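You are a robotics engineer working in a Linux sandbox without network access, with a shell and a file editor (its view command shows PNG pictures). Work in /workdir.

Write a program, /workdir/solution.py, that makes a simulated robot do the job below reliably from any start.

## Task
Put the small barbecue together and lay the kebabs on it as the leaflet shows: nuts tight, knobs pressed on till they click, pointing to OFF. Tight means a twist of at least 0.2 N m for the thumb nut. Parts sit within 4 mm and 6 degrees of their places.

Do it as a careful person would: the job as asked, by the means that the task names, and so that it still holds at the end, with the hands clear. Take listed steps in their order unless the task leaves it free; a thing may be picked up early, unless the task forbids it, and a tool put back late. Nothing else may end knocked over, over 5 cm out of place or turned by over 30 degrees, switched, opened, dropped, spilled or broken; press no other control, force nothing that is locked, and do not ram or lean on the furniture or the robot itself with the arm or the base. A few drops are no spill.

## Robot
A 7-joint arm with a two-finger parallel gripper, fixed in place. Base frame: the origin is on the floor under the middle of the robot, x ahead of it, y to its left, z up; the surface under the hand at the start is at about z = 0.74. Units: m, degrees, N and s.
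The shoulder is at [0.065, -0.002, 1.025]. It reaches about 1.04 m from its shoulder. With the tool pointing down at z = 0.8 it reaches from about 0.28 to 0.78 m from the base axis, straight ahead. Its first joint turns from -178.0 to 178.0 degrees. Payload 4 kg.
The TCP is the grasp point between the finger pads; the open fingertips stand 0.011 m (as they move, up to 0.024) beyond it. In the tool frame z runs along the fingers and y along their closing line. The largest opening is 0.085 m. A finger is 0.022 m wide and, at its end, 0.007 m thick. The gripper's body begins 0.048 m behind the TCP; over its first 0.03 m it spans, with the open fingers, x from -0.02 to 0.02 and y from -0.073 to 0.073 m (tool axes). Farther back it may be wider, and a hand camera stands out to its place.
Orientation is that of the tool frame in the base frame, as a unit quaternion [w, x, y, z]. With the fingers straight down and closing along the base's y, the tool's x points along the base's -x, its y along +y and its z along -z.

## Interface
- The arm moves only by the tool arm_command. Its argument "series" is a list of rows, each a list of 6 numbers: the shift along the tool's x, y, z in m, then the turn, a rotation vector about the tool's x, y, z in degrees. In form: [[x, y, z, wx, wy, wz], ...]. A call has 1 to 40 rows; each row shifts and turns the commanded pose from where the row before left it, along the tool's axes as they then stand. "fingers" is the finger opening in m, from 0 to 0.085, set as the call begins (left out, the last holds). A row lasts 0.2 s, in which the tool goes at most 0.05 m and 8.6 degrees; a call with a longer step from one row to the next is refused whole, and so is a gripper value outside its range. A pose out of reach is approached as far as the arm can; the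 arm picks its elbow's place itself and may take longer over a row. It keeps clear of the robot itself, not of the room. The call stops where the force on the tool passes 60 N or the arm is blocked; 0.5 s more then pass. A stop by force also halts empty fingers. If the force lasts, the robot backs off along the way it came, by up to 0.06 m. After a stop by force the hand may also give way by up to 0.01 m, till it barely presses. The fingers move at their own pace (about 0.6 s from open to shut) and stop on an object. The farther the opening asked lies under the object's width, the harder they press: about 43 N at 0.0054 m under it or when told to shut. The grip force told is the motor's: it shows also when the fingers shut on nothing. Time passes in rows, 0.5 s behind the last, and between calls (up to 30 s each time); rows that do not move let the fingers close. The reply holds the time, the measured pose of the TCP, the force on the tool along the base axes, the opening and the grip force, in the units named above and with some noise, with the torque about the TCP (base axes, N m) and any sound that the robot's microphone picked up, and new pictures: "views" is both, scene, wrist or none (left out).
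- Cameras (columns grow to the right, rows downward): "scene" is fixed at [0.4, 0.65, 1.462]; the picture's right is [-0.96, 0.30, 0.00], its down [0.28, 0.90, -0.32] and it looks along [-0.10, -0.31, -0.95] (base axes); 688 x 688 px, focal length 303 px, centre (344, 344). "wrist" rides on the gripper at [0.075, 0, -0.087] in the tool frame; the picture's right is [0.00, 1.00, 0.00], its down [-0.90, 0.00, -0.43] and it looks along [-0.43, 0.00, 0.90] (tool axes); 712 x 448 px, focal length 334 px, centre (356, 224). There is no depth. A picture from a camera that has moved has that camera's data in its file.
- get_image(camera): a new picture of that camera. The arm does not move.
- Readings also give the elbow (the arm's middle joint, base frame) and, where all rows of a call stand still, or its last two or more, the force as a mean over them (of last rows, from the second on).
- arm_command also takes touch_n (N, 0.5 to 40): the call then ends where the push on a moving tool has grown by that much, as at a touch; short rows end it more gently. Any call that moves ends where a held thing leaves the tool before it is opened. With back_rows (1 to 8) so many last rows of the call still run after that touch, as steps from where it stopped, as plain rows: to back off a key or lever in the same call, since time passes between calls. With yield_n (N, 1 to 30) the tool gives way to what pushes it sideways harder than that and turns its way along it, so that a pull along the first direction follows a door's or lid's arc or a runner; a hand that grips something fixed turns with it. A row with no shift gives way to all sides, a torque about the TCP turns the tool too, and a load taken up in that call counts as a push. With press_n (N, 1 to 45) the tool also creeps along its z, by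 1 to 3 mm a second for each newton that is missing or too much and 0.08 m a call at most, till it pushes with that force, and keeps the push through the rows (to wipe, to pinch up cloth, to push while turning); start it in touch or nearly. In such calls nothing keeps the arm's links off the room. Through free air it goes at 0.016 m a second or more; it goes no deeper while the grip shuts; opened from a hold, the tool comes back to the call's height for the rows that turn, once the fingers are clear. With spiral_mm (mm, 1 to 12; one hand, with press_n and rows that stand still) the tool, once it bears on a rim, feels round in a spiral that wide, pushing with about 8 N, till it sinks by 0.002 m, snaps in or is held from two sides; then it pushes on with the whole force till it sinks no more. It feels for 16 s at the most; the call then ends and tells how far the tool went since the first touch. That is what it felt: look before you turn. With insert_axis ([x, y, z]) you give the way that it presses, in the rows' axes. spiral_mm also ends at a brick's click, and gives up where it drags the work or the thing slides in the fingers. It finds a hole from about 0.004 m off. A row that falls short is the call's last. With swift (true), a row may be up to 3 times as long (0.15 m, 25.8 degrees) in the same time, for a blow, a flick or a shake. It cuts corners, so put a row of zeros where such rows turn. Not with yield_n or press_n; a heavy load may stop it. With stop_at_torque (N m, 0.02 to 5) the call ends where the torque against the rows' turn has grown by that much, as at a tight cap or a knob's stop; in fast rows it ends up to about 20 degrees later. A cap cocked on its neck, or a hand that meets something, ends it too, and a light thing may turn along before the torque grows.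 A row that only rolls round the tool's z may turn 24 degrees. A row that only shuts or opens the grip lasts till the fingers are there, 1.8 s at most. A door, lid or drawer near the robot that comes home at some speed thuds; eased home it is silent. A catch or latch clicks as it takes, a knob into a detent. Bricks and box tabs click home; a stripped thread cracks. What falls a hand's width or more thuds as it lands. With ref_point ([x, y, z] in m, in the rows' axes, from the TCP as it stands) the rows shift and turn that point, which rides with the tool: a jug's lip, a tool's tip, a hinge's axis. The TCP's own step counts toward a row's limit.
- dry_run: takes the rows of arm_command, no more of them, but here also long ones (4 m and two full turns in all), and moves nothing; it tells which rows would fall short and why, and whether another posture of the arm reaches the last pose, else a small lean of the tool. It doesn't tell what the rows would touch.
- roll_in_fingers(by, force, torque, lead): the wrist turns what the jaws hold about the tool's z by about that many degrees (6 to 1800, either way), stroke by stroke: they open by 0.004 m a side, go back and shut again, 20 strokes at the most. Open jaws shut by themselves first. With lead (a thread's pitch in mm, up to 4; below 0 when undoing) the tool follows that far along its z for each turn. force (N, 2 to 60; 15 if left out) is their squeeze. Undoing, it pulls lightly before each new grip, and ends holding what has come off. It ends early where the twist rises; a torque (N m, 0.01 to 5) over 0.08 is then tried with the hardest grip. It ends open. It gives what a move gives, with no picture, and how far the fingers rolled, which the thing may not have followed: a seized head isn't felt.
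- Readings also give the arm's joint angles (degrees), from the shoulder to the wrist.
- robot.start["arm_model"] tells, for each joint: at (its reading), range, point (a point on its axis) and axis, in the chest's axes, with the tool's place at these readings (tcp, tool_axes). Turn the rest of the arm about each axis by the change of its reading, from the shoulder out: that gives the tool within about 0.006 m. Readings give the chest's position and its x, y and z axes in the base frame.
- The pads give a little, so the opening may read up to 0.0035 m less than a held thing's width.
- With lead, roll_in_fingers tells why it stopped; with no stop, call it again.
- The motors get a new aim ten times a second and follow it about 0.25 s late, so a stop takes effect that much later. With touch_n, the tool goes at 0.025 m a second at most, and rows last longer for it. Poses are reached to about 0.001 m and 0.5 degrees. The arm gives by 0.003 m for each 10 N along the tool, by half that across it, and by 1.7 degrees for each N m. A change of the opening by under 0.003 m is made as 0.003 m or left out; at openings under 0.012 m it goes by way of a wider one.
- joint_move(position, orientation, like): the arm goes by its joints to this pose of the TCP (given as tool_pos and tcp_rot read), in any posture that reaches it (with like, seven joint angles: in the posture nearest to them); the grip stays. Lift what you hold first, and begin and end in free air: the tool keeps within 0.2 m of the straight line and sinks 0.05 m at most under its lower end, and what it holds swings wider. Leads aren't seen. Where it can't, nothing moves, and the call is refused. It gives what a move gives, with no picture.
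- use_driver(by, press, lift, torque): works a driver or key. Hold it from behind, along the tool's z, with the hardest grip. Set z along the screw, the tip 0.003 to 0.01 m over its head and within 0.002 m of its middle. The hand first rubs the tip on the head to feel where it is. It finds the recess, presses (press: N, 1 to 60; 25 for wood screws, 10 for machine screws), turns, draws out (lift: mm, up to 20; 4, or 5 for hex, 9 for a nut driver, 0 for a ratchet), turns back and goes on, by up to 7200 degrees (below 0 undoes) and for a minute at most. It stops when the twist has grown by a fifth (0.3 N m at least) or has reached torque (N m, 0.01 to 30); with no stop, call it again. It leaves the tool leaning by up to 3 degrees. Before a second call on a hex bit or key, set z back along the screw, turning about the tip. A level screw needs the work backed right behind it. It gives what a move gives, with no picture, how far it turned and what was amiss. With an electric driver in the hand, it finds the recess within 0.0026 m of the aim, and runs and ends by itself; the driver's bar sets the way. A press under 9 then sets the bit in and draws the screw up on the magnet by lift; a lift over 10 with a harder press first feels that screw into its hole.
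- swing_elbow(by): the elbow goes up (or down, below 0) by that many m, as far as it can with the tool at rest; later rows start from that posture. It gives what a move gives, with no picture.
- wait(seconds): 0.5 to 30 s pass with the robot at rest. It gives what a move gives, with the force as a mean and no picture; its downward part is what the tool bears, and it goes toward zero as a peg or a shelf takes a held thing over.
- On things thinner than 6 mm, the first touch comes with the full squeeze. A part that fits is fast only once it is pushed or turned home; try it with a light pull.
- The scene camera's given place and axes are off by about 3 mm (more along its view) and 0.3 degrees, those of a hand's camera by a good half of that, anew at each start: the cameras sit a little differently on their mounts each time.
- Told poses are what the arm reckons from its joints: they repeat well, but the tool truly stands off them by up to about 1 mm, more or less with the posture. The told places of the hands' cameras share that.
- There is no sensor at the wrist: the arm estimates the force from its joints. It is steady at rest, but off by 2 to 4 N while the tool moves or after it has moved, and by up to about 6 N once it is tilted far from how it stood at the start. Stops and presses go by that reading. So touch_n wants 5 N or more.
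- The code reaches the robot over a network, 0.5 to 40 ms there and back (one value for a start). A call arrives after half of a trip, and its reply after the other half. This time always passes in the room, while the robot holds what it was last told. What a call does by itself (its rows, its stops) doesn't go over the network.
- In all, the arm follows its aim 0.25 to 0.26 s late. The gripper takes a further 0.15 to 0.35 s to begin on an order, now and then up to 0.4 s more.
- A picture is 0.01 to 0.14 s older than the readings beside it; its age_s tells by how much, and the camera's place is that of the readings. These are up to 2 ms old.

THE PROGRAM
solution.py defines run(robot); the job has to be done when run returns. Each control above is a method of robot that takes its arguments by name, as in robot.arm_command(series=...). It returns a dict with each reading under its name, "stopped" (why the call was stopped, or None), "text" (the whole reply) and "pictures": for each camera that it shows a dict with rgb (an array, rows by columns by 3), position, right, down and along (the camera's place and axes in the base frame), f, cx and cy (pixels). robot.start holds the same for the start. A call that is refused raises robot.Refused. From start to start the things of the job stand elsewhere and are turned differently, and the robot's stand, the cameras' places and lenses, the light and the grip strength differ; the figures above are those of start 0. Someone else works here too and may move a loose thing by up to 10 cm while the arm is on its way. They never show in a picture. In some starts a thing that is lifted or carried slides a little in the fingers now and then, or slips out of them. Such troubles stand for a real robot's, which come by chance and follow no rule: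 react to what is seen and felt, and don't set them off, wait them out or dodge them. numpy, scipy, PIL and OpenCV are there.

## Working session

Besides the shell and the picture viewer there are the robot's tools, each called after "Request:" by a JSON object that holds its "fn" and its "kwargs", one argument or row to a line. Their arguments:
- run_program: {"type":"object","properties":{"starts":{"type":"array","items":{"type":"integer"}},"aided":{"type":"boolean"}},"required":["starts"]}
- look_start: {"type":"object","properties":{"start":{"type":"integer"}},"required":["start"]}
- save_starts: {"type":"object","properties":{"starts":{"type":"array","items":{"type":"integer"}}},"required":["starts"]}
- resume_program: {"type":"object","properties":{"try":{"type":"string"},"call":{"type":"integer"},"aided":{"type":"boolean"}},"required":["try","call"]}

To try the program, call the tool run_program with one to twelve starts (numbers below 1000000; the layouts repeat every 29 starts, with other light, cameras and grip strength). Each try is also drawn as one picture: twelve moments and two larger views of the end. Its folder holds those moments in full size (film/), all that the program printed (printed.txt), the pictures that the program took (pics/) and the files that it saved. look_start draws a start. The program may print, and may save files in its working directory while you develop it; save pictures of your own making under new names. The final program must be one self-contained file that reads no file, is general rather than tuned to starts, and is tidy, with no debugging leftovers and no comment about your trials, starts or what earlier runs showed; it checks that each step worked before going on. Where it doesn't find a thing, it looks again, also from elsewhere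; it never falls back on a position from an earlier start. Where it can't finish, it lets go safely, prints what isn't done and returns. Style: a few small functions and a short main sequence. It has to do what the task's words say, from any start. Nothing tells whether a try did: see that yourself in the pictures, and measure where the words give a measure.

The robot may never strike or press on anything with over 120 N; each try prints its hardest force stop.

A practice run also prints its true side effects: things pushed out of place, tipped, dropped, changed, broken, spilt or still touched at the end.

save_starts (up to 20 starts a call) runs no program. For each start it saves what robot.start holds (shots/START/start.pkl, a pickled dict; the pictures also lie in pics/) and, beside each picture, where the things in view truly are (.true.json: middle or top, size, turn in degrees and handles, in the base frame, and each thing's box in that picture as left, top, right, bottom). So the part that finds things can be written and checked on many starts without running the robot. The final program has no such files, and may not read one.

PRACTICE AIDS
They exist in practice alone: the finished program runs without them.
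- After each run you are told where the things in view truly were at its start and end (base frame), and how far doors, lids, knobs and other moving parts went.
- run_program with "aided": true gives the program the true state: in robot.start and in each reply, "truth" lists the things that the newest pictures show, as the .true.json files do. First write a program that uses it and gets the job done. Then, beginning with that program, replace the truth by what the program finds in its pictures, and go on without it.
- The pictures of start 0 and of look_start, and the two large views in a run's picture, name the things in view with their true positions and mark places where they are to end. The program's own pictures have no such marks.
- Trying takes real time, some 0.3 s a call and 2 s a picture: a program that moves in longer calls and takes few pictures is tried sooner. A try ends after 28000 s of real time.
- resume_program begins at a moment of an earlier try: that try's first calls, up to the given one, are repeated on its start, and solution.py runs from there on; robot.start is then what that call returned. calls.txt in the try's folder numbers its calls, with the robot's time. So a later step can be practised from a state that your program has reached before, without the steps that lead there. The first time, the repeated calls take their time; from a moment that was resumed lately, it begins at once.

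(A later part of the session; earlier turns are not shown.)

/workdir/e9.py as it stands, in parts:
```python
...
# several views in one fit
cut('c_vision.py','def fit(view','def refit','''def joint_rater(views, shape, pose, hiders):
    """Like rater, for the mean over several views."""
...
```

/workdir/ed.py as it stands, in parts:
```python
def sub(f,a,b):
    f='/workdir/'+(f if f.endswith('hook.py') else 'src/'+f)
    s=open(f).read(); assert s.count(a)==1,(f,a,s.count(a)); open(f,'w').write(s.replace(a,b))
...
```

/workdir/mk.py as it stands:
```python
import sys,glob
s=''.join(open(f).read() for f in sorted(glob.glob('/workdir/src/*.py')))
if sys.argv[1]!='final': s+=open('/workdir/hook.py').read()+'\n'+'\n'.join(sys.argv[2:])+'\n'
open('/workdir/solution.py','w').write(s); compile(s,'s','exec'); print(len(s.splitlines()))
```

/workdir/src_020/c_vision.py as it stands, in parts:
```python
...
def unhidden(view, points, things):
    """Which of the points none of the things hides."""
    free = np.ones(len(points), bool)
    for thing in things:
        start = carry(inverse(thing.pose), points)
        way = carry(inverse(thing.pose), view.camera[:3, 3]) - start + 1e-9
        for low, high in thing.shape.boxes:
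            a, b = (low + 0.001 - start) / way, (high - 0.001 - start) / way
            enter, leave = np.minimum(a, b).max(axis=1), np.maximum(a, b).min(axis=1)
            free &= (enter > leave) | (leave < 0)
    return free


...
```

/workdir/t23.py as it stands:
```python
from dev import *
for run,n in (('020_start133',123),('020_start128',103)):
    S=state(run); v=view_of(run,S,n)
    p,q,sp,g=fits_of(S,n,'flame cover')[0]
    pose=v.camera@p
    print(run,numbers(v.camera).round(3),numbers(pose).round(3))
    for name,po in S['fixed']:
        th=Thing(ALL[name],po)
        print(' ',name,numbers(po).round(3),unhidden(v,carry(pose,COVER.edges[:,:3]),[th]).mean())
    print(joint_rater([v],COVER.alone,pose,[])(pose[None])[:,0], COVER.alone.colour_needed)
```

```bash
cd /workdir && cat src/d_plan.py; sed -n 276,400p src/b_shapes.py
```

```text
# ---------------------------------------------------------------- reaching and keeping clear

SHOULDER = np.array([0.06, 0.0, 1.025])
UPPER_ARM, FOREARM, WRIST_BACK, NEAREST, FARTHEST = 0.4208, 0.3143, 0.3095, 0.255, 0.725
CLEAR_OF_MAST = 74                      # the elbow's azimuth that keeps it off the robot's camera mast
LEAST_ROOM, STEEPEST = 0.002, 50        # for the hand: to other things, and in its lean over the table
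FACE_DOWN = frame(rx=180)


def azimuth(point):
    return np.degrees(np.arctan2(point[1] - SHOULDER[1], point[0] - SHOULDER[0]))


def from_polar(angle, radius, height, side_lean, lean, twist):
    """A tool pose told about the first joint; the twist is close to the last joint's angle."""
    return (frame(*SHOULDER[:2], rz=angle) @ frame(radius, 0, height, side_lean, lean)
            @ frame(rz=twist) @ FACE_DOWN)


def to_polar(pose):
    angle = azimuth(pose[:3, 3])
    local = inverse(frame(*SHOULDER[:2], rz=angle)) @ pose @ FACE_DOWN
    swing = np.cross(UP, local[:3, 2])
    swing *= slant(local) / (np.linalg.norm(swing) + 1e-12)
    return np.array([angle, local[0, 3], local[2, 3], *swing[:2], heading(frame(0, 0, 0, *-swing) @ local)])


def wrist_offset(pose):
    return pose[..., :3, 3] - WRIST_BACK * pose[..., :3, 2] - SHOULDER


def wrist_bend(pose):
    """How far the hand is bent down from the line of the forearm, with the elbow on top."""
    wrist = wrist_offset(pose)
    length, outward = np.linalg.norm(wrist), wrist[:2] / np.hypot(*wrist[:2])
    forearm = np.arcsin(wrist[2] / length) - np.arccos(min(1, (length ** 2 + FOREARM ** 2 - UPPER_ARM ** 2)
                                                           / (2 * length * FOREARM)))
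    return np.degrees(forearm - np.arctan2(pose[2, 2], pose[:2, 2] @ outward))


def in_reach(pose):
    return (NEAREST <= np.linalg.norm(wrist_offset(pose)) <= FARTHEST and wrist_bend(pose) < 110
            and abs(to_polar(pose)[5]) < 160)


def into_reach(pose):
    """The pose, drawn toward the robot or away from it as far as the arm's length asks."""
    wrist = wrist_offset(pose)
    radius = np.hypot(*wrist[:2])
    limits = np.sqrt(np.maximum(np.square([NEAREST, FARTHEST]) - wrist[2] ** 2, 0.15 ** 2))
    return shifted(pose, (*wrist[:2] * (np.clip(radius, *limits) / radius - 1), 0))


def distances(points, things, enough):
    """How far each point stays from the things' boxes, counted up to what is enough."""
    least = np.full(len(points), enough)
    low, high = points.min(axis=0) - enough, points.max(axis=0) + enough
    for thing in things:
        corners = carry(thing.pose, thing.shape.corners)
        if (corners.min(axis=0) > high).any() or (corners.max(axis=0) < low).any():
            continue
        local, boxes = carry(inverse(thing.pose), points), np.array(thing.shape.boxes)
        near = ((local > thing.shape.corners[0] - enough) & (local < thing.shape.corners[-1] + enough)).all(axis=1)
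        for some in np.array_split(np.flatnonzero(near), 1 + near.sum() // 2000):
            outside = np.maximum(np.maximum(boxes[:, 0] - local[some, None], local[some, None] - boxes[:, 1]), 0)
            least[some] = np.minimum(least[some], np.linalg.norm(outside, axis=2).min(axis=1))
    return least


def clearance(points, things, enough=0.03):
    return distances(points, things, enough).min()


def between(a, b, step, turn):
    """The tool's poses from one set of polar numbers to another."""
    change = abs(b - a)
    length = np.hypot(np.radians(change[0]) * max(a[1], b[1]), np.hypot(*change[1:3]))
    count = 1 + int(max(length / step, (abs(b - a)[[0, 5]].sum() + np.hypot(*change[3:5])) / turn))
    return [into_reach(from_polar(*a + (b - a) * k / count)) for k in range(1, count + 1)]


def route(start, goal, body, things, floor):
    """The lowest free way for the body (points in the tool's frame), in two parts: up and round, then in.

    Turning the hand swings the elbow, so it is turned well away from the mast.
    """
    def free(poses, margin):
        return all(clearance(points, things, margin) >= margin and points[:, 2].min() > TABLE_Z + margin
                   for points in (carry(pose, body) for pose in poses))

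    lowest = max(floor, min(start[2], goal[2]))
    for rise, radius in sorted(product(np.arange(0, 0.4, 0.02), (1, 0.55, 0.45, 0.35)),
                               key=lambda way: way[0] + 0.1 * (1 - way[1])):
        corners = np.array([start, start, start, goal, goal, goal])
        corners[1:5, 2] = np.maximum(corners[1:5, 2], lowest + rise)
        corners[2:4, 1] = np.minimum(corners[2:4, 1], radius)
        if abs(goal - start).max() > 25:
            corners[2:4, 0] = np.minimum(corners[2:4, 0], CLEAR_OF_MAST)
        legs = [between(a, b, 0.03, 6) if abs(a - b).max() > 1e-6 else []
                for a, b in zip(corners, corners[1:])]
        if free(sum(legs[1:4], []), 0.022) and free(legs[0][1:] + legs[4][:-1], 0.002):
            return sum(legs[:3], []), sum(legs[3:], [])
    raise Setback("no free way for the hand")


def viewpoint(target, turn, lean, distance, mount):
    """The tool pose, with this heading and lean, whose camera looks at the target."""
    pose = frame(*target, rz=turn) @ frame(ry=-lean) @ FACE_DOWN
    return into_reach(pose @ frame(*-carry(mount, (0, 0, distance))))


@dataclass
class Hold:
    """How a kind of part is taken."""
    width: float                        # what the opening reads with the part in the jaws
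    opening: float                      # to come down round it
    tip_height: float                   # of the fingertips over the part's underside
    along: tuple                        # where to take it along the tool's x, the best place first
    roll: int                           # how far the closing line may slope
    turns: tuple = (0, 180)
    base: np.ndarray = field(default_factory=frame)     # the middle of the faces gripped, with z along them


ALL_ROUND = tuple(range(0, 360, 10))
ANYWHERE = (0, -0.02, 0.02, -0.045, 0.045)
HOLDS = {
    BURNER: Hold(0.018, 0.03, 0.002, (*ANYWHERE, -0.072, 0.072), 16),
    COVER: Hold(0.05, 0.06, 0.003, (*ANYWHERE, -0.06, 0.06, -0.074, 0.074), 8),
    RAIL: Hold(0.004, 0.022, 0.0075, (0, -0.05, 0.05, -0.09, 0.09), 32),
    NUT: Hold(0.026, 0.034, 0.003, (0, -0.005, 0.005), 16, ALL_ROUND),
    KNOB: Hold(0.032, 0.041, 0.003, (0, -0.005, 0.005), 16, ALL_ROUND),
    LAMB: Hold(0.017, 0.031, 0.003, (-0.088,), 8, (180, 0)),
    CHICKEN: Hold(0.017, 0.031, 0.003, (-0.088,), 8, (180, 0)),
    STANDING_BURNER: Hold(0.018, 0.034, 0.08, (-0.007,), 0),
    STANDING_COVER: Hold(0.05, 0.064, 0.08, (-0.002,), 0),
    OVERTURNED_COVER: Hold(0.05, 0.058, 0.0005, (*ANYWHERE, -0.06, 0.06), 0,
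                           base=OVERTURNED_COVER.rest @ frame(z=0.0141, rx=180)),
    TOPPLED[RAIL][0]: Hold(0.03, 0.038, 0.0005, (0, -0.05, 0.05), 0,
                           base=TOPPLED[RAIL][0].rest @ frame(z=0.015, rx=90)),
}
HOLDS.update({shape: HOLDS[BURNER] for shape in ROLLED_BURNERS})
for _part in (NUT, KNOB):
    HOLDS[TOPPLED[_part][0]] = replace(HOLDS[_part], tip_height=0.002, roll=8, turns=(0, 180))
    HOLDS[TOPPLED[_part][1]] = replace(HOLDS[_part], tip_height=0.002, along=(0,), roll=0)


@dataclass
class Grasp:
    cost: float
    approach: np.ndarray                # the tool's pose in the part's frame as the jaws close
    closed: np.ndarray                  # and once they have closed: a rail tilts to suit them


@cache
def grasps(shape):
    """The ways to grip a part, the best first."""
    hold, found = HOLDS[shape], []
    tip, round_part, rising = fingertip(hold.width), hold.turns == ALL_ROUND, hold.base[:3, 2]
    tips = grid(span(0.009), span(hold.opening / 2 + 0.007), tip)
    body = np.vstack([box_points(box) for box in hand(hold.opening).boxes[8:]])
    for x, turn, lean, roll in product(hold.along, hold.turns, range(-54, 55, 6), range(-hold.roll, hold.roll + 1, 8)):
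        place = hold.base @ (frame(rz=turn) @ frame(x) if round_part else frame(x, rz=turn))
        leaning = frame(z=0.007) @ frame(ry=lean) @ FACE_DOWN @ frame(z=0.011 - tip)
        rolled = place @ frame(rx=roll) @ leaning
        lift = (hold.tip_height - carry(rolled, tips)[:, 2].min()) * rising / rising[2]
        cost = abs(x - hold.along[0]) / (0.002 if round_part else 0.025) + abs(lean) / 12 + (lean / 30) ** 2
        grasp = Grasp(cost + abs(roll) / 2, shifted(rolled, lift),
                      shifted(place @ leaning if shape is RAIL else rolled, lift))
        if round_part or clearance(carry(grasp.approach, body), [Thing(shape, frame())]) > 0.004:
            found.append(grasp)
    return sorted(found, key=lambda grasp: grasp.cost)


def tipped(shape, grasp):
    """The grasp of a toppled part in the frame of its next attitude, if the hand can lay it down so."""
    grasp = shape.then.rest @ inverse(shape.rest) @ grasp
    if HOLDS[shape].turns == ALL_ROUND:
        grasp = about_axis(shape.then, grasp)
    lean = np.degrees(np.arccos(np.clip(-grasp[2, 2], -1, 1)))
    free = carry(grasp, hand(HOLDS[shape].opening).hull)[:, 2].min() > -0.003
    return grasp if (lean < 92 if shape.then is RAIL else lean < STEEPEST + 1 and free) else None


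def about_axis(shape, grasp):
    """The grasp of a round part on its side, rolled about the part's axis until the hand is on top."""
    axis = frame(z=shape.rest[2, 3])
    return axis @ frame(rx=np.degrees(np.arctan2(-grasp[1, 2], -grasp[2, 2]))) @ inverse(axis) @ grasp


def lying(shape, grasp, gap):
    """The pose over a level spot in which a part held so is let go: level, unless the hand would lean too far."""
    lean = np.degrees(np.arccos(np.clip(-grasp[2, 2], -1, 1)))
    axis = np.cross(UP, grasp[:3, 2])
    tilt = frame(0, 0, 0, *axis / (np.linalg.norm(axis) + 1e-9) * max(0, lean - 54))
    points = carry(tilt, np.vstack([shape.hull, carry(grasp, hand(gap).hull)]))
    return shifted(tilt, -points[:, 2].min() * UP)


def likenesses(shape, pose):
    """The poses in which a shape looks as it does in this one."""
    return [pose @ frame(rz=turn) for turn in range(0, 360, max(shape.period, 30))]


def promising(tools, gap, things):
    """A quick first test of many tool poses: whether the wrist is in reach and the hand's corners are free."""
    reach = np.linalg.norm(wrist_offset(tools), axis=1)
    free = (reach > NEAREST) & (reach < FARTHEST)
    for box in hand(gap).boxes:
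        if free.any():
            corners = carry(tools[free], grid(*box.T)).reshape(-1, 3)
            fine = (distances(corners, things, LEAST_ROOM) >= LEAST_ROOM) & (corners[:, 2] > TABLE_Z - 0.001)
            free[free] = fine.reshape(-1, 8).all(axis=1)
    return free


def effort(tool, lift, gap, things):
    """How awkward it is to come down to a tool pose from the lift above it; inf if it can't be."""
    if not (in_reach(tool) and in_reach(shifted(tool, lift * UP))):
        return np.inf
    points = carry(tool, hand(gap).hull)
    room = clearance(points, things, 0.012)
    if room < LEAST_ROOM or points[:, 2].min() < TABLE_Z - 0.001:
        return np.inf
    return 0.012 / (room - 0.001) - 1 + (to_polar(tool)[5] / 120) ** 2 + 3 * ramp(wrist_bend(tool), 25, 0)



def toppled(then, name, turn, outline, period=360):
    """The shape of a part that is turned so; the outline is points of the part that span it."""
    points = carry(turn, outline)
    low, high = points.min(axis=0), points.max(axis=0)
    half, middle = (high - low) / 2, (high + low) / 2
    shape = Shape(f"{then.part.name} {name}", period, rest=shifted(turn, half * UP - middle), then=then)
    shape.box(span(half[0]), span(half[1]), (0, 2 * half[2]))
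    return shape


def paint_all(shape, colour):
    """Gives a shape one colour, which the table around it does not have."""
    half = shape.corners[-1] * (1, 1, 0.5)
    shape.paint(grid(span(0.6 * half[0], 5), span(0.35 * half[1]), 1.4 * half[2]), colour, 2)
    shape.paint(np.vstack([grid(span(half[0], 4), span(half[1] + 0.01), half[2]),
                           grid(span(half[0] + 0.01), 0, half[2])]), colour, -1)


def toppled_burners():
    """A burner is rolled by standing it on end and laying it down another way."""
    standing = toppled(BURNER, "on end", frame(ry=-90), BURNER.corners)
    rolled = [toppled(standing, "rolled", frame(rx=roll), BURNER.corners) for roll in (90, 180, 270)]
    return standing, [replace(shape, edge_rows=BURNER.edge_rows, spot_rows=BURNER.spot_rows) for shape in rolled]


def toppled_covers():
    profile = np.array([(0, -0.025, 0), (0, -0.025, 0.0141), (0, 0, 0.0273), (0, 0.025, 0.0141), (0, 0.025, 0)])
    ends = [profile + (x, 0, 0) for x in span(0.0795)]
    standing = toppled(COVER, "on end", frame(ry=-90), np.vstack(ends))
    over = toppled(standing, "overturned", frame(rx=152.2), np.vstack(ends))
    over.favour = 0.1
    paint_all(over, STEEL)
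    inside = [end * (1, 0.97, 0.96) for end in ends]
    for end in inside:
        over.trace(end[1:4], 5)
    for line in np.swapaxes(inside, 0, 1)[::2]:
        over.trace(line, 12)
    return standing, over


def toppled_rail():
    base = np.array([(-0.152, -0.011, 0), (0.152, -0.011, 0), (0.152, 0.011, 0), (-0.152, 0.011, 0)])
    tops = [grid(xs, -0.002, 0.03) for xs in ((-0.098, -0.086), (-0.064, -0.036), span(0.014), (0.036, 0.064),
                                              (0.086, 0.098))]
    base, outline = base[[0, 1, 2, 3, 0]], np.vstack([base, base + 0.004 * UP, grid(0, span(0.002), 0.03)])
    shape = toppled(RAIL, "on its side", frame(rx=-109.1), outline)
    shape.trace(base[:2], 20)
    shape.trace(base[:2] + 0.004 * UP, 20)
    for top in tops:
        shape.trace(top, 3)
    for x in span(0.098):
        shape.trace([(x, -0.002, 0.012), (x, -0.002, 0.03)], 3)
    for x, side in product((-0.075, -0.025, 0.025, 0.075), SIDES):
        shape.trace([(x + side * 0.005, -0.002, 0.019), (x + side * 0.011, -0.002, 0.03)], 2)
    shape.paint(carry(shape.rest, np.vstack([grid((-0.05, 0, 0.05), -0.002, (0.015, 0.025)),
                                             grid(span(0.14, 4), -0.011, 0.002)])), STEEL, 2)
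    shape.paint(carry(shape.rest, np.vstack([grid(span(0.12, 6), 0, 0.04), grid(span(0.14, 4), -0.011, -0.012),
                                             grid(span(0.125), 0, 0.022)])), STEEL, -1.5)
    return shape


def toppled_rounds(part, colour, *stages):
    """A round part on its side and upside down; each of its stages has a radius, a foot and a top."""
    outline = np.vstack([ring(radius, z, 16) for radius, *zs in stages for z in zs])
    side = toppled(part, "on its side", frame(ry=90), outline)
    over = toppled(side, "overturned", frame(rx=180), outline, 1)
    (underside, *_), (radius, foot, height) = stages[0], stages[-1]
    for stage, *zs in stages:
        side.rod(*carry(side.rest, np.outer(zs, UP)), 4, stage)
        for z in zs:
            side.trace(ring(stage, z, 16)[5:12], 2)
    side.trace(ring(0.003, 0, 16), 1, -UP)
    paint_all(side, colour)
    over.circle(0, 0, height, 0.003, 24)
    over.circle(0, 0, height, underside, 32)
    over.circle(0, 0, height - foot, radius, 24, side=-1)
    over.paint(ring(0.75 * radius, height - foot), colour, 2)
    over.paint(ring(radius + 0.009, height / 2, 12), colour, -1)
    over.favour = 0.2 * (len(stages) > 1)
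    return side, over


(STANDING_BURNER, ROLLED_BURNERS), (STANDING_COVER, OVERTURNED_COVER) = toppled_burners(), toppled_covers()
TOPPLED = {COVER: [OVERTURNED_COVER], RAIL: [toppled_rail()], KNOB: toppled_rounds(KNOB, RED, (0.0156, 0, 0.0205)),
           NUT: toppled_rounds(NUT, BRASS, (0.0069, 0, 0.005), (0.0128, 0.005, 0.016))}


@dataclass(eq=False)
class Thing:
    shape: Shape
    pose: np.ndarray
    seen_from: float = np.inf           # the camera's distance when the pose was measured
    doubtful: bool = False              # whether it may lie another way up than it seems to

    @property
    def raised(self):
        return self.pose[2, 3] > TABLE_Z + 0.005 or slant(self.pose) > 0.1


def fingertip(gap):
    """How far the fingertips stand beyond the TCP at an opening."""
    return np.sqrt(0.057 ** 2 - (gap / 2 - 0.0057) ** 2) - 0.0325


@cache
def hand_shape(gap):
    """The hand in the tool's frame; the first boxes are the fingers."""
    shape, tip, face = Shape("hand"), fingertip(gap), gap / 2
    for side, (half, inner, outer, back, front) in product(SIDES, (
            (0.011, 0, 0.007, -0.0375, -0.0005), (0.0075, 0.005, 0.014, -0.045, -0.009),
            (0.016, 0.002, 0.017, -0.07, -0.041), (0.0135, 0.015, 0.036, -0.08, -0.048))):
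        shape.box(span(half), (side * (face + inner), side * (face + outer)), (tip + back, tip + front))
    shape.box(span(0.02), span(min(0.073, face + 0.05)), (-0.095, -0.048))
    shape.box((-0.053, 0.04), span(0.04), (-0.135, -0.085))
    shape.box((0.04, 0.095), span(0.015), (-0.12, -0.078))
    shape.box((0.04, 0.08), span(0.047), (-0.175, -0.13))
    shape.box(span(0.046), span(0.046), (-0.35, -0.135))
    return shape


def hand(gap):
    return hand_shape(round(float(np.clip(gap, 0, OPEN)), 3))
```

```bash
cd /workdir && python3 - <<'E'
from ed import *
sub('c_vision.py',"free &= (enter > leave) | (leave < 0)","free &= (enter > leave) | (leave < 0) | (enter > 1)")
E
grep -n "enter > 1" src/c_vision.py; cat ed.py; python3 t23.py | head -4; python3 mk.py dev
```

```text
96:            free &= (enter > leave) | (leave < 0) | (enter > 1)
def sub(f,a,b):
    f='/workdir/'+(f if f.endswith('hook.py') else 'src/'+f)
    s=open(f).read(); assert s.count(a)==1,(f,a,s.count(a)); open(f,'w').write(s.replace(a,b))
def cut(f,a,b,new):
    f='/workdir/src/'+f; s=open(f).read(); assert s.count(a)==1,(f,a,s.count(a)); i=s.index(a); j=s.index(b,i+1) if b else len(s); open(f,'w').write(s[:i]+new+s[j:])
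020_start133 [  0.446   0.616   0.863 129.88  -57.929  -8.947] [ 0.357  0.509  0.761 -0.103 -0.595 44.448]
  barbecue [ 0.46   0.302  0.74   0.     0.    43.233] 1.0
  leaflet [ 0.527  0.555  0.74   0.     0.    43.458] 1.0
  burner tube [ 0.417  0.347  0.766  0.     0.    43.233] 1.0
1887
```

Request:
{"fn": "run_program", "kwargs": {
  "starts": [142,134,135,136,137,138],
  "aided": true
}}

```text
start 142: the program ran to its end; ended at 1937 s after 808 calls; force stops 0; side effects: none; picture: runs/021_start142/film.png
truly, at the start (base frame, m): burner tube middle [0.478, 0.547, 0.75], turned -83.0 degrees; flame cover middle [0.77, 0.561, 0.754], turned -97.0 degrees; burner tube middle [0.486, 0.503, 0.75], turned -83.0 degrees; flame cover middle [0.591, 0.444, 0.754], turned 107.0 degrees; skewer rail middle [0.577, 0.736, 0.755], turned 165.0 degrees; skewer rail middle [0.644, 0.625, 0.755], turned 4.0 degrees; lamb kebab middle [0.71, -0.224, 0.756], turned -81.0 degrees; lamb kebab middle [0.693, -0.122, 0.756], turned -81.0 degrees; chicken kebab middle [0.718, -0.276, 0.756], turned -81.0 degrees; chicken kebab middle [0.701, -0.173, 0.756], turned -81.0 degrees; gas knob middle [0.549, 0.019, 0.75], turned -173.0 degrees; gas knob middle [0.721, -0.011, 0.75], turned -75.0 degrees; thumb nut middle [0.457, 0.289, 0.748], turned 41.0 degrees; thumb nut middle [0.463, 0.376, 0.748], turned 59.0 degrees; thumb nut middle [0.48, 0.084, 0.748], turned 151.0 degrees; thumb nut middle [0.477, 0.177, 0.748], turned 80.0 degrees
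truly, at the end (base frame, m): flame cover middle [0.655, 0.292, 0.804], turned -82.0 degrees; flame cover middle [0.67, 0.17, 0.804], turned -83.0 degrees; skewer rail middle [0.57, 0.219, 0.84], turned -83.0 degrees; skewer rail middle [0.754, 0.244, 0.84], turned 98.0 degrees; lamb kebab middle [0.619, 0.301, 0.844], turned -82.0 degrees; lamb kebab middle [0.625, 0.251, 0.844], turned -82.0 degrees; chicken kebab middle [0.637, 0.152, 0.844], turned -82.0 degrees; chicken kebab middle [0.632, 0.201, 0.844], turned -82.0 degrees; gas knob middle [0.533, 0.151, 0.793], turned -83.0 degrees; gas knob middle [0.517, 0.274, 0.793], turned -83.0 degrees; thumb nut middle [0.552, 0.356, 0.837], turned 77.0 degrees; thumb nut middle [0.736, 0.38, 0.837], turned 36.0 degrees; thumb nut middle [0.772, 0.106, 0.837], turned 150.0 degrees; thumb nut middle [0.588, 0.082, 0.837], turned 105.0 degrees
sim 1936.5 real 2838 cpu 89 MB 266

start 134: the program ran to its end; ended at 1593 s after 590 calls; force stops 0; side effects: none; picture: runs/021_start134/film.png
truly, at the start (base frame, m): burner tube middle [0.037, 0.598, 0.75], turned -42.0 degrees; flame cover middle [0.299, 0.658, 0.754], turned -25.0 degrees; burner tube middle [0.189, 0.49, 0.75], turned -42.0 degrees; flame cover middle [0.475, 0.585, 0.754], turned -136.0 degrees; skewer rail middle [0.018, 0.699, 0.755], turned 59.0 degrees; skewer rail middle [0.121, 0.596, 0.755], turned 48.0 degrees; lamb kebab middle [0.754, 0.051, 0.756], turned -62.0 degrees; lamb kebab middle [0.706, 0.143, 0.756], turned -62.0 degrees; chicken kebab middle [0.778, 0.005, 0.756], turned -62.0 degrees; chicken kebab middle [0.73, 0.097, 0.756], turned -62.0 degrees; gas knob middle [0.658, 0.276, 0.75], turned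 52.0 degrees; gas knob middle [0.344, 0.203, 0.75], turned 106.0 degrees; thumb nut middle [0.162, 0.37, 0.748], turned -176.0 degrees; thumb nut middle [0.251, 0.296, 0.748], turned -56.0 degrees; thumb nut middle [0.685, 0.397, 0.748], turned 152.0 degrees; thumb nut middle [0.475, 0.14, 0.748], turned -124.0 degrees
truly, at the end (base frame, m): flame cover middle [0.407, 0.416, 0.804], turned -45.0 degrees; flame cover middle [0.494, 0.329, 0.804], turned -45.0 degrees; skewer rail middle [0.514, 0.439, 0.84], turned -45.0 degrees; skewer rail middle [0.385, 0.306, 0.84], turned -45.0 degrees; lamb kebab middle [0.373, 0.401, 0.844], turned -44.0 degrees; lamb kebab middle [0.408, 0.365, 0.844], turned -44.0 degrees; chicken kebab middle [0.478, 0.295, 0.844], turned -45.0 degrees; chicken kebab middle [0.443, 0.329, 0.844], turned -44.0 degrees; gas knob middle [0.309, 0.317, 0.793], turned -45.0 degrees; gas knob middle [0.398, 0.23, 0.793], turned -44.0 degrees; thumb nut middle [0.287, 0.402, 0.837], turned -161.0 degrees; thumb nut middle [0.484, 0.209, 0.837], turned -114.0 degrees; thumb nut middle [0.614, 0.342, 0.837], turned 123.0 degrees; thumb nut middle [0.417, 0.535, 0.837], turned -81.0 degrees
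flame cover, right: stopped in row 11: the held thing left the tool; the commanded pose is now the measured one
sim 1592.8 real 2304 cpu 52 MB 265

start 135: the program ran to its end; ended at 1442 s after 493 calls; force stops 0; side effects: none; picture: runs/021_start135/film.png
truly, at the start (base frame, m): burner tube middle [0.61, 0.4, 0.75], turned 83.0 degrees; flame cover middle [0.568, 0.496, 0.754], turned -76.0 degrees; burner tube middle [0.372, 0.408, 0.75], turned -82.0 degrees; flame cover middle [0.398, 0.659, 0.754], turned 109.0 degrees; skewer rail middle [0.438, 0.588, 0.755], turned 14.0 degrees; skewer rail middle [0.505, 0.538, 0.755], turned 14.0 degrees; lamb kebab middle [0.663, -0.286, 0.756], turned -73.0 degrees; lamb kebab middle [0.632, -0.187, 0.756], turned -73.0 degrees; chicken kebab middle [0.679, -0.336, 0.756], turned -73.0 degrees; chicken kebab middle [0.648, -0.236, 0.756], turned -73.0 degrees; gas knob middle [0.425, -0.034, 0.75], turned -71.0 degrees; gas knob middle [0.524, -0.054, 0.75], turned -149.0 degrees; thumb nut middle [0.489, 0.416, 0.748], turned 59.0 degrees; thumb nut middle [0.294, 0.481, 0.748], turned 87.0 degrees; thumb nut middle [0.747, 0.176, 0.748], turned -103.0 degrees; thumb nut middle [0.437, -0.084, 0.748], turned 92.0 degrees
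truly, at the end (base frame, m): flame cover middle [0.602, 0.107, 0.804], turned -76.0 degrees; flame cover middle [0.573, 0.227, 0.804], turned 104.0 degrees; skewer rail middle [0.496, 0.145, 0.84], turned 104.0 degrees; skewer rail middle [0.677, 0.188, 0.84], turned 104.0 degrees; lamb kebab middle [0.536, 0.232, 0.844], turned -76.0 degrees; lamb kebab middle [0.547, 0.183, 0.844], turned -76.0 degrees; chicken kebab middle [0.573, 0.086, 0.844], turned -76.0 degrees; chicken kebab middle [0.559, 0.135, 0.844], turned -77.0 degrees; gas knob middle [0.438, 0.194, 0.793], turned -76.0 degrees; gas knob middle [0.468, 0.073, 0.793], turned -76.0 degrees; thumb nut middle [0.711, 0.055, 0.837], turned 1.0 degrees; thumb nut middle [0.645, 0.323, 0.837], turned 71.0 degrees; thumb nut middle [0.53, 0.01, 0.837], turned -161.0 degrees; thumb nut middle [0.464, 0.278, 0.837], turned -166.0 degrees
sim 1442.0 real 2006 cpu 49 MB 265

start 136: the program ran to its end; ended at 1519 s after 532 calls; force stops 0; side effects: none; picture: runs/021_start136/film.png
truly, at the start (base frame, m): burner tube middle [0.432, 0.207, 0.75], turned -101.0 degrees; flame cover middle [0.634, 0.174, 0.754], turned -87.0 degrees; burner tube middle [0.452, 0.146, 0.75], turned -83.0 degrees; flame cover middle [0.625, 0.057, 0.754], turned 75.0 degrees; skewer rail middle [0.456, 0.405, 0.755], turned -150.0 degrees; skewer rail middle [0.536, 0.252, 0.755], turned -3.0 degrees; lamb kebab middle [0.423, -0.599, 0.756], turned -112.0 degrees; lamb kebab middle [0.461, -0.502, 0.756], turned -112.0 degrees; chicken kebab middle [0.403, -0.647, 0.756], turned -112.0 degrees; chicken kebab middle [0.442, -0.55, 0.756], turned -112.0 degrees; gas knob middle [0.269, -0.251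, 0.75], turned 74.0 degrees; gas knob middle [0.324, 0.041, 0.75], turned 162.0 degrees; thumb nut middle [0.259, -0.128, 0.748], turned 67.0 degrees; thumb nut middle [0.393, 0.053, 0.748], turned -3.0 degrees; thumb nut middle [0.36, -0.372, 0.748], turned 166.0 degrees; thumb nut middle [0.639, -0.337, 0.748], turned -166.0 degrees
truly, at the end (base frame, m): flame cover middle [0.495, -0.1, 0.804], turned -94.0 degrees; flame cover middle [0.487, -0.223, 0.804], turned 86.0 degrees; skewer rail middle [0.584, -0.168, 0.84], turned 86.0 degrees; skewer rail middle [0.398, -0.155, 0.84], turned -94.0 degrees; lamb kebab middle [0.462, -0.084, 0.844], turned -94.0 degrees; lamb kebab middle [0.458, -0.134, 0.844], turned -94.0 degrees; chicken kebab middle [0.451, -0.234, 0.844], turned -94.0 degrees; chicken kebab middle [0.454, -0.184, 0.844], turned -94.0 degrees; gas knob middle [0.357, -0.09, 0.793], turned -95.0 degrees; gas knob middle [0.348, -0.214, 0.793], turned -93.0 degrees; thumb nut middle [0.388, -0.293, 0.837], turned 50.0 degrees; thumb nut middle [0.407, -0.018, 0.837], turned 77.0 degrees; thumb nut middle [0.573, -0.306, 0.837], turned 175.0 degrees; thumb nut middle [0.593, -0.031, 0.837], turned -112.0 degrees
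chicken kebab, outer right: it sits askew
sim 1518.5 real 2148 cpu 52 MB 266

start 137: the program ran to its end; ended at 1434 s after 473 calls; force stops 0; side effects: none; picture: runs/021_start137/film.png
truly, at the start (base frame, m): burner tube middle [0.109, 0.55, 0.75], turned -37.0 degrees; flame cover middle [0.281, 0.664, 0.754], turned -56.0 degrees; burner tube middle [0.149, 0.505, 0.75], turned -50.0 degrees; flame cover middle [0.393, 0.631, 0.754], turned -54.0 degrees; skewer rail middle [0.088, 0.764, 0.755], turned -143.0 degrees; skewer rail middle [0.144, 0.704, 0.755], turned 27.0 degrees; lamb kebab middle [0.706, 0.018, 0.756], turned -57.0 degrees; lamb kebab middle [0.65, 0.105, 0.756], turned -57.0 degrees; chicken kebab middle [0.734, -0.026, 0.756], turned -57.0 degrees; chicken kebab middle [0.678, 0.062, 0.756], turned -57.0 degrees; gas knob middle [0.199, 0.361, 0.75], turned 99.0 degrees; gas knob middle [0.288, 0.234, 0.75], turned -175.0 degrees; thumb nut middle [0.46, 0.112, 0.748], turned -5.0 degrees; thumb nut middle [0.223, 0.465, 0.748], turned 127.0 degrees; thumb nut middle [0.551, 0.134, 0.748], turned 159.0 degrees; thumb nut middle [0.621, 0.205, 0.748], turned 95.0 degrees
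truly, at the end (base frame, m): flame cover middle [0.406, 0.419, 0.804], turned -52.0 degrees; flame cover middle [0.482, 0.322, 0.804], turned -52.0 degrees; skewer rail middle [0.37, 0.313, 0.84], turned -52.0 degrees; skewer rail middle [0.518, 0.427, 0.84], turned 128.0 degrees; lamb kebab middle [0.371, 0.408, 0.844], turned -52.0 degrees; lamb kebab middle [0.401, 0.368, 0.844], turned -52.0 degrees; chicken kebab middle [0.463, 0.29, 0.844], turned -52.0 degrees; chicken kebab middle [0.433, 0.329, 0.844], turned -52.0 degrees; gas knob middle [0.297, 0.334, 0.793], turned -51.0 degrees; gas knob middle [0.373, 0.236, 0.793], turned -52.0 degrees; thumb nut middle [0.432, 0.536, 0.837], turned 30.0 degrees; thumb nut middle [0.456, 0.204, 0.837], turned 122.0 degrees; thumb nut middle [0.602, 0.319, 0.837], turned 150.0 degrees; thumb nut middle [0.286, 0.421, 0.837], turned 162.0 degrees
sim 1434.1 real 2010 cpu 49 MB 265

start 138: the program ran to its end; ended at 1703 s after 611 calls; force stops 0; side effects: none; picture: runs/021_start138/film.png
truly, at the start (base frame, m): burner tube middle [0.313, 0.376, 0.75], turned 95.0 degrees; flame cover middle [0.592, 0.422, 0.754], turned -80.0 degrees; burner tube middle [0.389, 0.259, 0.75], turned 170.0 degrees; flame cover middle [0.549, 0.321, 0.754], turned -74.0 degrees; skewer rail middle [0.414, 0.507, 0.755], turned 12.0 degrees; skewer rail middle [0.415, 0.457, 0.755], turned 12.0 degrees; lamb kebab middle [0.6, -0.308, 0.756], turned -83.0 degrees; lamb kebab middle [0.587, -0.205, 0.756], turned -83.0 degrees; chicken kebab middle [0.606, -0.359, 0.756], turned -83.0 degrees; chicken kebab middle [0.593, -0.256, 0.756], turned -83.0 degrees; thumb nut middle [0.277, 0.284, 0.748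], turned -69.0 degrees; thumb nut middle [0.489, 0.607, 0.748], turned -60.0 degrees; thumb nut middle [0.386, -0.129, 0.748], turned -151.0 degrees; thumb nut middle [0.688, -0.441, 0.748], turned 165.0 degrees
truly, at the end (base frame, m): flame cover middle [0.535, 0.134, 0.804], turned -78.0 degrees; flame cover middle [0.562, 0.014, 0.804], turned -78.0 degrees; skewer rail middle [0.457, 0.055, 0.84], turned -78.0 degrees; skewer rail middle [0.638, 0.094, 0.84], turned -78.0 degrees; lamb kebab middle [0.499, 0.14, 0.844], turned -78.0 degrees; lamb kebab middle [0.51, 0.091, 0.844], turned -78.0 degrees; chicken kebab middle [0.531, -0.007, 0.844], turned -77.0 degrees; chicken kebab middle [0.52, 0.043, 0.844], turned -77.0 degrees; gas knob middle [0.427, -0.016, 0.793], turned -79.0 degrees; gas knob middle [0.4, 0.105, 0.793], turned -77.0 degrees; thumb nut middle [0.609, 0.229, 0.837], turned -91.0 degrees; thumb nut middle [0.427, 0.189, 0.837], turned -81.0 degrees; thumb nut middle [0.669, -0.041, 0.837], turned -153.0 degrees; thumb nut middle [0.487, -0.081, 0.837], turned 107.0 degrees; kebab tray middle [0.596, -0.282, 0.746], turned -83.0 degrees
burner tube, right: stopped in row 6: the held thing left the tool; the commanded pose is now the measured one
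thumb nut, front right: the jaws did not get it
gas knob, right: it slipped out of the jaws
sim 1703.5 real 2364 cpu 59 MB 269
```

View /workdir/runs/021_start142/film.png

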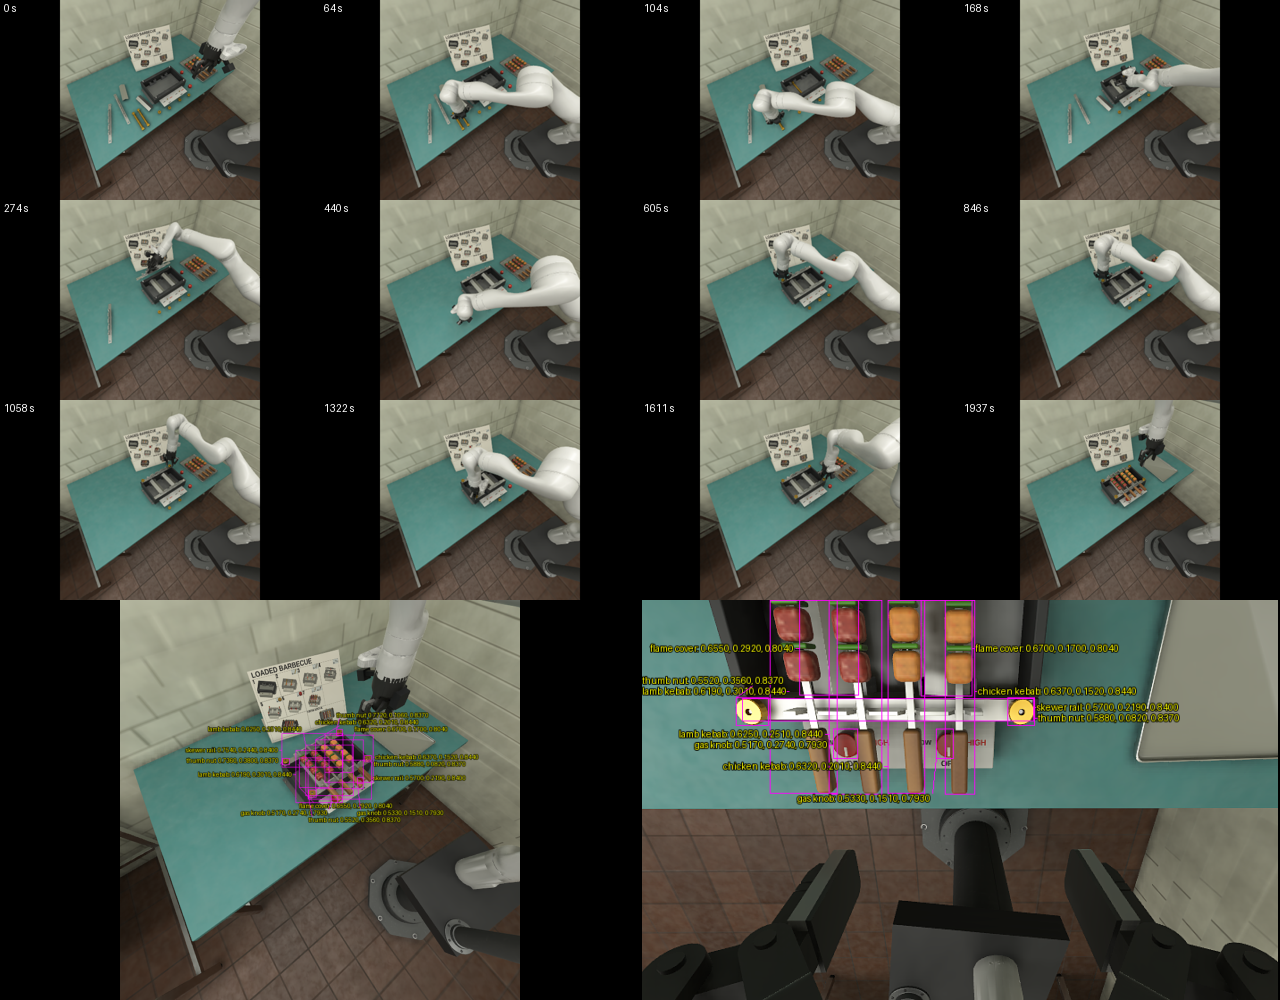

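```bash
cd /workdir && cp -r src src_021 && for s in 142 134 135 136 137 138; do echo $s $(grep -c "rose to the torque" runs/021_start$s/log.txt) $(grep -c "snap" runs/021_start$s/log.txt); done; grep "rose to the torque" runs/021_start142/log.txt | cut -c1-420; grep -B25 -A25 "askew" runs/021_start136/log.txt | cut -c1-170 | head -80; cat t14.py
```

```text
142 4 2
134 4 2
135 4 2
136 4 2
137 4 2
138 4 2
  883.5   #427 roll 0 {'by': 120, 'force': 15, 'torque': 0.3, 'lead': 1.0} p[0.7324, 0.3787, 0.8584] F[0.7, 0.7, 0.6] g0.04/0.0 j[28.2, 71.0, -5.8, 19.2, 5.0, 78.7, 50.7] fingers rolled: 2.0 strokes: 2 stopped: the twist at the wrist rose to the torque asked for
 1218.2   #547 roll 0 {'by': 120, 'force': 15, 'torque': 0.3, 'lead': 1.0} p[0.772, 0.1069, 0.8584] F[0.7, 0.6, 0.1] g0.0392/0.0 j[8.1, 70.4, -2.0, 19.3, 1.8, 88.5, 36.8] fingers rolled: 11.0 strokes: 2 stopped: the twist at the wrist rose to the torque asked for
 1434.3   #582 roll 0 {'by': 1800, 'force': 15, 'torque': 0.3, 'lead': 1.0} p[0.5513, 0.3558, 0.8577] F[1.2, 0.6, 0.1] g0.0384/0.2 j[46.1, 50.2, 21.5, 66.1, -17.5, 66.4, -112.5] fingers rolled: 321.0 strokes: 4 stopped: the twist at the wrist rose to the torque asked for
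 1651.4   #613 roll 0 {'by': 1800, 'force': 15, 'torque': 0.3, 'lead': 1.0} p[0.5878, 0.0822, 0.8575] F[2.3, 0.4, 1.0] g0.0384/0.0 j[25.9, 43.0, 30.3, 84.4, -24.0, 59.3, -109.7] fingers rolled: 322.0 strokes: 4 stopped: the twist at the wrist rose to the torque asked for
 1455.6      fit 478 barbecue [-1.1, 0.4, 0.2, 0.0, 0.0, -0.0] 0.95
 1456.9   #479 arm_ 2 {} p[0.3632, -0.2279, 0.8781] F[-0.4, -0.8, -0.5] g0.0168/20.4 j[-49.7, 22.3, -14.9, 115.1, 6.3, 41.3, 27.4]
 1456.9 inspect
 1456.9      fit 480 chicken kebab [2.1, 0.4, -5.9, -0.0, 3.4, 0.1] 0.9
 1456.9      fit 480 chicken kebab [1.1, 0.7, -7.2, 0.8, 3.7, 0.1] 0.87
 1456.9      fit 480 barbecue [-1.4, 0.3, 0.0, 0.0, 0.0, 0.0] 0.86
 1458.1   #481 arm_ 2 {} p[0.358, -0.2267, 0.8801] F[1.0, -1.9, -1.3] g0.0168/20.9 j[-50.4, 20.8, -15.0, 117.2, 6.2, 39.2, 27.9]
 1458.1 inspect
 1458.1      fit 482 chicken kebab [-0.0, -0.0, -0.2, 0.0, 0.1, -0.0] 0.89
 1458.1      fit 482 chicken kebab [-0.0, -0.3, -0.2, -0.7, 0.1, -0.2] 0.89
 1458.1      fit 482 barbecue [-0.9, 0.1, -0.0, 0.0, 0.0, -0.0] 0.94
 1459.4   #483 arm_ 2 {} p[0.3593, -0.2274, 0.8794] F[0.1, -2.2, -1.3] g0.0168/20.6 j[-50.2, 21.1, -14.9, 116.9, 6.3, 39.3, 27.8]
 1459.4 insert outer right chicken kebab
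 1461.3   #484 arm_ 7 {'touch_n': 8} p[0.3594, -0.2277, 0.8594] F[0.8, -3.0, -1.0] g0.0168/20.2 j[-49.4, 23.4, -14.1, 118.4, 7.2, 35.5, 27.0]
 1461.3 inspect
 1461.3      fit 485 chicken kebab [1.2, -0.0, -0.7, 0.0, 0.7, 0.1] 0.93
 1461.3      fit 485 chicken kebab [1.1, -0.5, -0.0, -1.2, 0.4, -0.2] 0.9
 1461.3   left [1.1, 0.5, -1.1, 0.2, 0.7, 0.3]
 1463.5   #486 arm_ 5 {'fingers': 0.031} p[0.3592, -0.2278, 0.8596] F[0.6, -2.4, 0.1] g0.0316/0.1 j[-49.2, 23.4, -13.9, 118.3, 7.3, 35.7, 26.5]
 1465.4   #487 arm_ 7 {} p[0.3597, -0.2286, 0.9405] F[-0.5, -2.0, 1.0] g0.0316/0.1 j[-52.8, 15.3, -17.5, 111.0, 4.3, 51.0, 29.1]
 1467.9   #488 arm_ 5 {'fingers': 0.085} p[0.3597, -0.2286, 0.9403] F[-0.6, -2.1, 1.1] g0.0848/0.0 j[-52.6, 15.3, -17.3, 111.0, 4.3, 51.0, 28.6]
 1467.9 confirm outer right chicken kebab
 1467.9      fit 489 barbecue [-0.3, 0.1, 0.0, 0.0, 0.0, -0.0] 0.89
 1467.9      fit 489 chicken kebab [-2.8, -0.9, 1.1, 0.1, 0.1, 0.1] 0.95
 1467.9      fit 489 chicken kebab [-2.4, -1.9, 4.3, -3.0, -1.2, -0.1] 0.96
 1467.9 SETBACK in confirm it sits askew
 1467.9 recover outer right chicken kebab
 1469.7   #490 arm_ 5 {'fingers': 0.0848} p[0.3597, -0.2287, 0.9403] F[-0.7, -2.2, 1.0] g0.0848/0.1 j[-52.6, 15.3, -17.3, 111.0, 4.3, 51.0, 28.6]
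 1471.7   #491 arm_ 7 {} p[0.36, -0.2294, 1.0198] F[0.7, -2.1, -0.5] g0.0848/0.0 j[-53.0, 10.0, -17.0, 101.1, 2.0, 66.3, 30.3]
 1473.2   #492 arm_ 5 {'fingers': 0.085} p[0.36, -0.2293, 1.0196] F[0.6, -2.0, -0.4] g0.0848/0.0 j[-53.0, 10.1, -17.1, 101.1, 2.0, 66.3, 30.3]
 1473.2 pick outer right chicken kebab
 1473.2 find outer right chicken kebab
 1473.2   found chicken kebab [448.2, -234.7, 832.1, 0.1, 0.1, -4.1] grasp [-88.0, 0.0, 27.4, -0.0, 0.0, 0.0] 0.0
 1474.3   #494 arm_ 2 {} p[0.3611, -0.2289, 0.9996] F[1.0, -0.7, 2.2] g0.0848/0.1 j[-51.1, 13.6, -17.1, 100.6, 4.5, 66.8, 28.7]
 1474.3 find outer right chicken kebab
 1474.3   found chicken kebab [447.7, -234.8, 832.1, 0.1, 0.1, -4.1] grasp [-88.0, 0.0, 27.4, -0.0, 0.0, 0.0] 0.0
 1476.9   #496 arm_ 5 {'fingers': 0.031} p[0.3611, -0.2289, 0.9998] F[0.9, -0.7, 2.1] g0.0308/0.0 j[-51.1, 13.6, -17.1, 100.6, 4.5, 66.8, 28.7]
 1478.5   #497 arm_ 5 {} p[0.3596, -0.2284, 0.9051] F[1.0, -1.3, 1.4] g0.0308/0.0 j[-49.3, 20.5, -15.4, 111.2, 7.1, 49.2, 26.2]
 1479.8   #499 arm_ 3 {} p[0.3608, -0.2283, 0.8899] F[-0.4, -1.7, 1.3] g0.0308/0.1 j[-50.3, 22.3, -17.0, 112.4, 8.8, 46.6, 24.4]
 1482.0   #500 arm_ 8 {'touch_n': 10} p[0.3611, -0.2282, 0.8597] F[-0.3, -1.0, 0.6] g0.0308/0.0 j[-49.1, 25.5, -15.7, 114.6, 10.3, 41.2, 23.0]
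 1483.9   #501 arm_ 5 {'fingers': 0.023} p[0.3611, -0.2282, 0.8597] F[-0.1, -0.9, 0.5] g0.0228/0.1 j[-49.1, 25.5, -15.7, 114.6, 10.3, 41.2, 23.0]
 1485.6   #502 arm_ 5 {'fingers': 0.0146} p[0.3611, -0.2282, 0.8598] F[0.0, -1.1, 0.9] g0.0172/9.7 j[-49.0, 25.5, -15.7, 114.6, 10.3, 41.2, 23.0]
 1487.5   #503 arm_ 5 {'fingers': 0.023} p[0.3611, -0.2282, 0.8598] F[0.0, -1.0, 0.7] g0.0228/0.1 j[-49.0, 25.5, -15.7, 114.6, 10.3, 41.2, 23.0]
 1489.5   #504 arm_ 5 {'fingers': 0.01337} p[0.3611, -0.2282, 0.8598] F[0.1, -1.1, 1.0] g0.0172/15.4 j[-49.0, 25.6, -15.7, 114.5, 10.4, 41.4, 22.9]
 1491.4   #505 arm_ 5 {'fingers': 0.023} p[0.3611, -0.2283, 0.8599] F[-0.4, -1.3, 0.7] g0.0228/0.1 j[-49.6, 25.6, -16.0, 114.4, 9.8, 41.4, 23.7]
 1493.1   #506 arm_ 5 {'fingers': 0.012709999999999999} p[0.361, -0.2283, 0.8598] F[-0.7, -1.1, 1.4] g0.0168/16.8 j[-49.6, 25.6, -16.0, 114.4, 9.9, 41.4, 23.7]
 1495.0   #507 arm_ 5 {'fingers': 0.023} p[0.361, -0.2283, 0.8599] F[-0.6, -1.3, 1.2] g0.0224/0.1 j[-49.6, 25.6, -16.0, 114.4, 9.9, 41.4, 23.7]
 1496.9   #508 arm_ 5 {'fingers': 0.01219} p[0.3609, -0.2283, 0.8599] F[-0.6, -1.3, 1.3] g0.0168/20.2 j[-49.6, 25.7, -16.0, 114.4, 9.9, 41.5, 23.7]
 1498.7   #509 arm_ 6 {} p[0.361, -0.2281, 0.8796] F[-0.3, -3.3, -1.9] g0.0168/19.9 j[-50.0, 23.6, -16.5, 112.9, 8.9, 45.2, 24.5]
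 1498.7 inspect
 1498.7      fit 510 chicken kebab [-2.1, 0.3, -3.4, 0.1, 1.3, 0.0] 0.9
# true error of the held part over its seat at the last picture before each insert (bbq frame from true nuts)
from dev import *
import re
for run in sys.argv[1:]:
    S=state(run); T=S['truth']; b=S['barbecue']; nuts={}
    for n in sorted(T):
        for t in T[n]:
            if t['name']=='thumb nut' and abs(t['centre'][2]-.837)<.0015:
                l=carry(inverse(b),t['centre']); nuts[tuple(np.sign(l[:2]))]=l[:2]
    if len(nuts)<4: continue
    P=np.array(list(nuts.values())); Q=np.array(list(nuts))*[.093,.138]
    d=(P-Q).mean(0); a=np.degrees(np.sum(Q[:,0]*(P-d)[:,1]-Q[:,1]*(P-d)[:,0])/np.sum(Q**2))
    bt=b@frame(*d,0,rz=a); o=[]; last=None; step=None
    for l in open(f'runs/{run}/log.txt'):
        m=re.search(r'line_up (.*)',l)
        if m and 'SETB' not in l: step=[s for s in STEPS if f'{s.where} {s.shape.name}'==m[1].strip()][0]
        m=re.search(r'fit (\d+) barbecue',l)
        if m: last=int(m[1])
        if l.split()[1:]==['insert'] and step.shape in (BURNER,COVER):
            t=[t for t in T[last] if t['name']==step.shape.name and t['centre'][2]>.815]
            if not t: continue
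            e=(carry(inverse(bt@step.seat),t[0]['centre'])*1e3)[:2]
            F=fits_of(S,last,step.shape.name); B=fits_of(S,last,'barbecue')[0][0]
            est=numbers(inverse(B@step.seat)@F[0][0])[:2]*1e3
            cam=S['views'][last]['tool']@S['mount']
            part=carry(inverse(bt@step.seat),(cam@F[0][0])[:3,3])[:2]*1e3
            side=np.sign((inverse(bt)@cam)[0,3]-(inverse(bt)@S['views'][last]['tool'])[0,3])
            o.append(f"{step.shape.name[0]}{'+' if side>0 else '-'} true{e.round(1)} est{est.round(1)} abs{part.round(1)}")
    print(run[4:],'bbq err',(-d*1e3).round(1),round(-a,2),'mount',(numbers(inverse(S['told'])@S['mount'])*[1e3,1e3,1e3,1,1,1]).round(1)); print('    '+'\n    '.join(o))
```

```bash
cd /workdir; python3 mk.py final; python3 -m pyflakes solution.py 2>&1 | head; awk 'length>120' solution.py | wc -l; ls shots | wc -l
```

```text
1818
python3.13: No module named pyflakes
0
29
```

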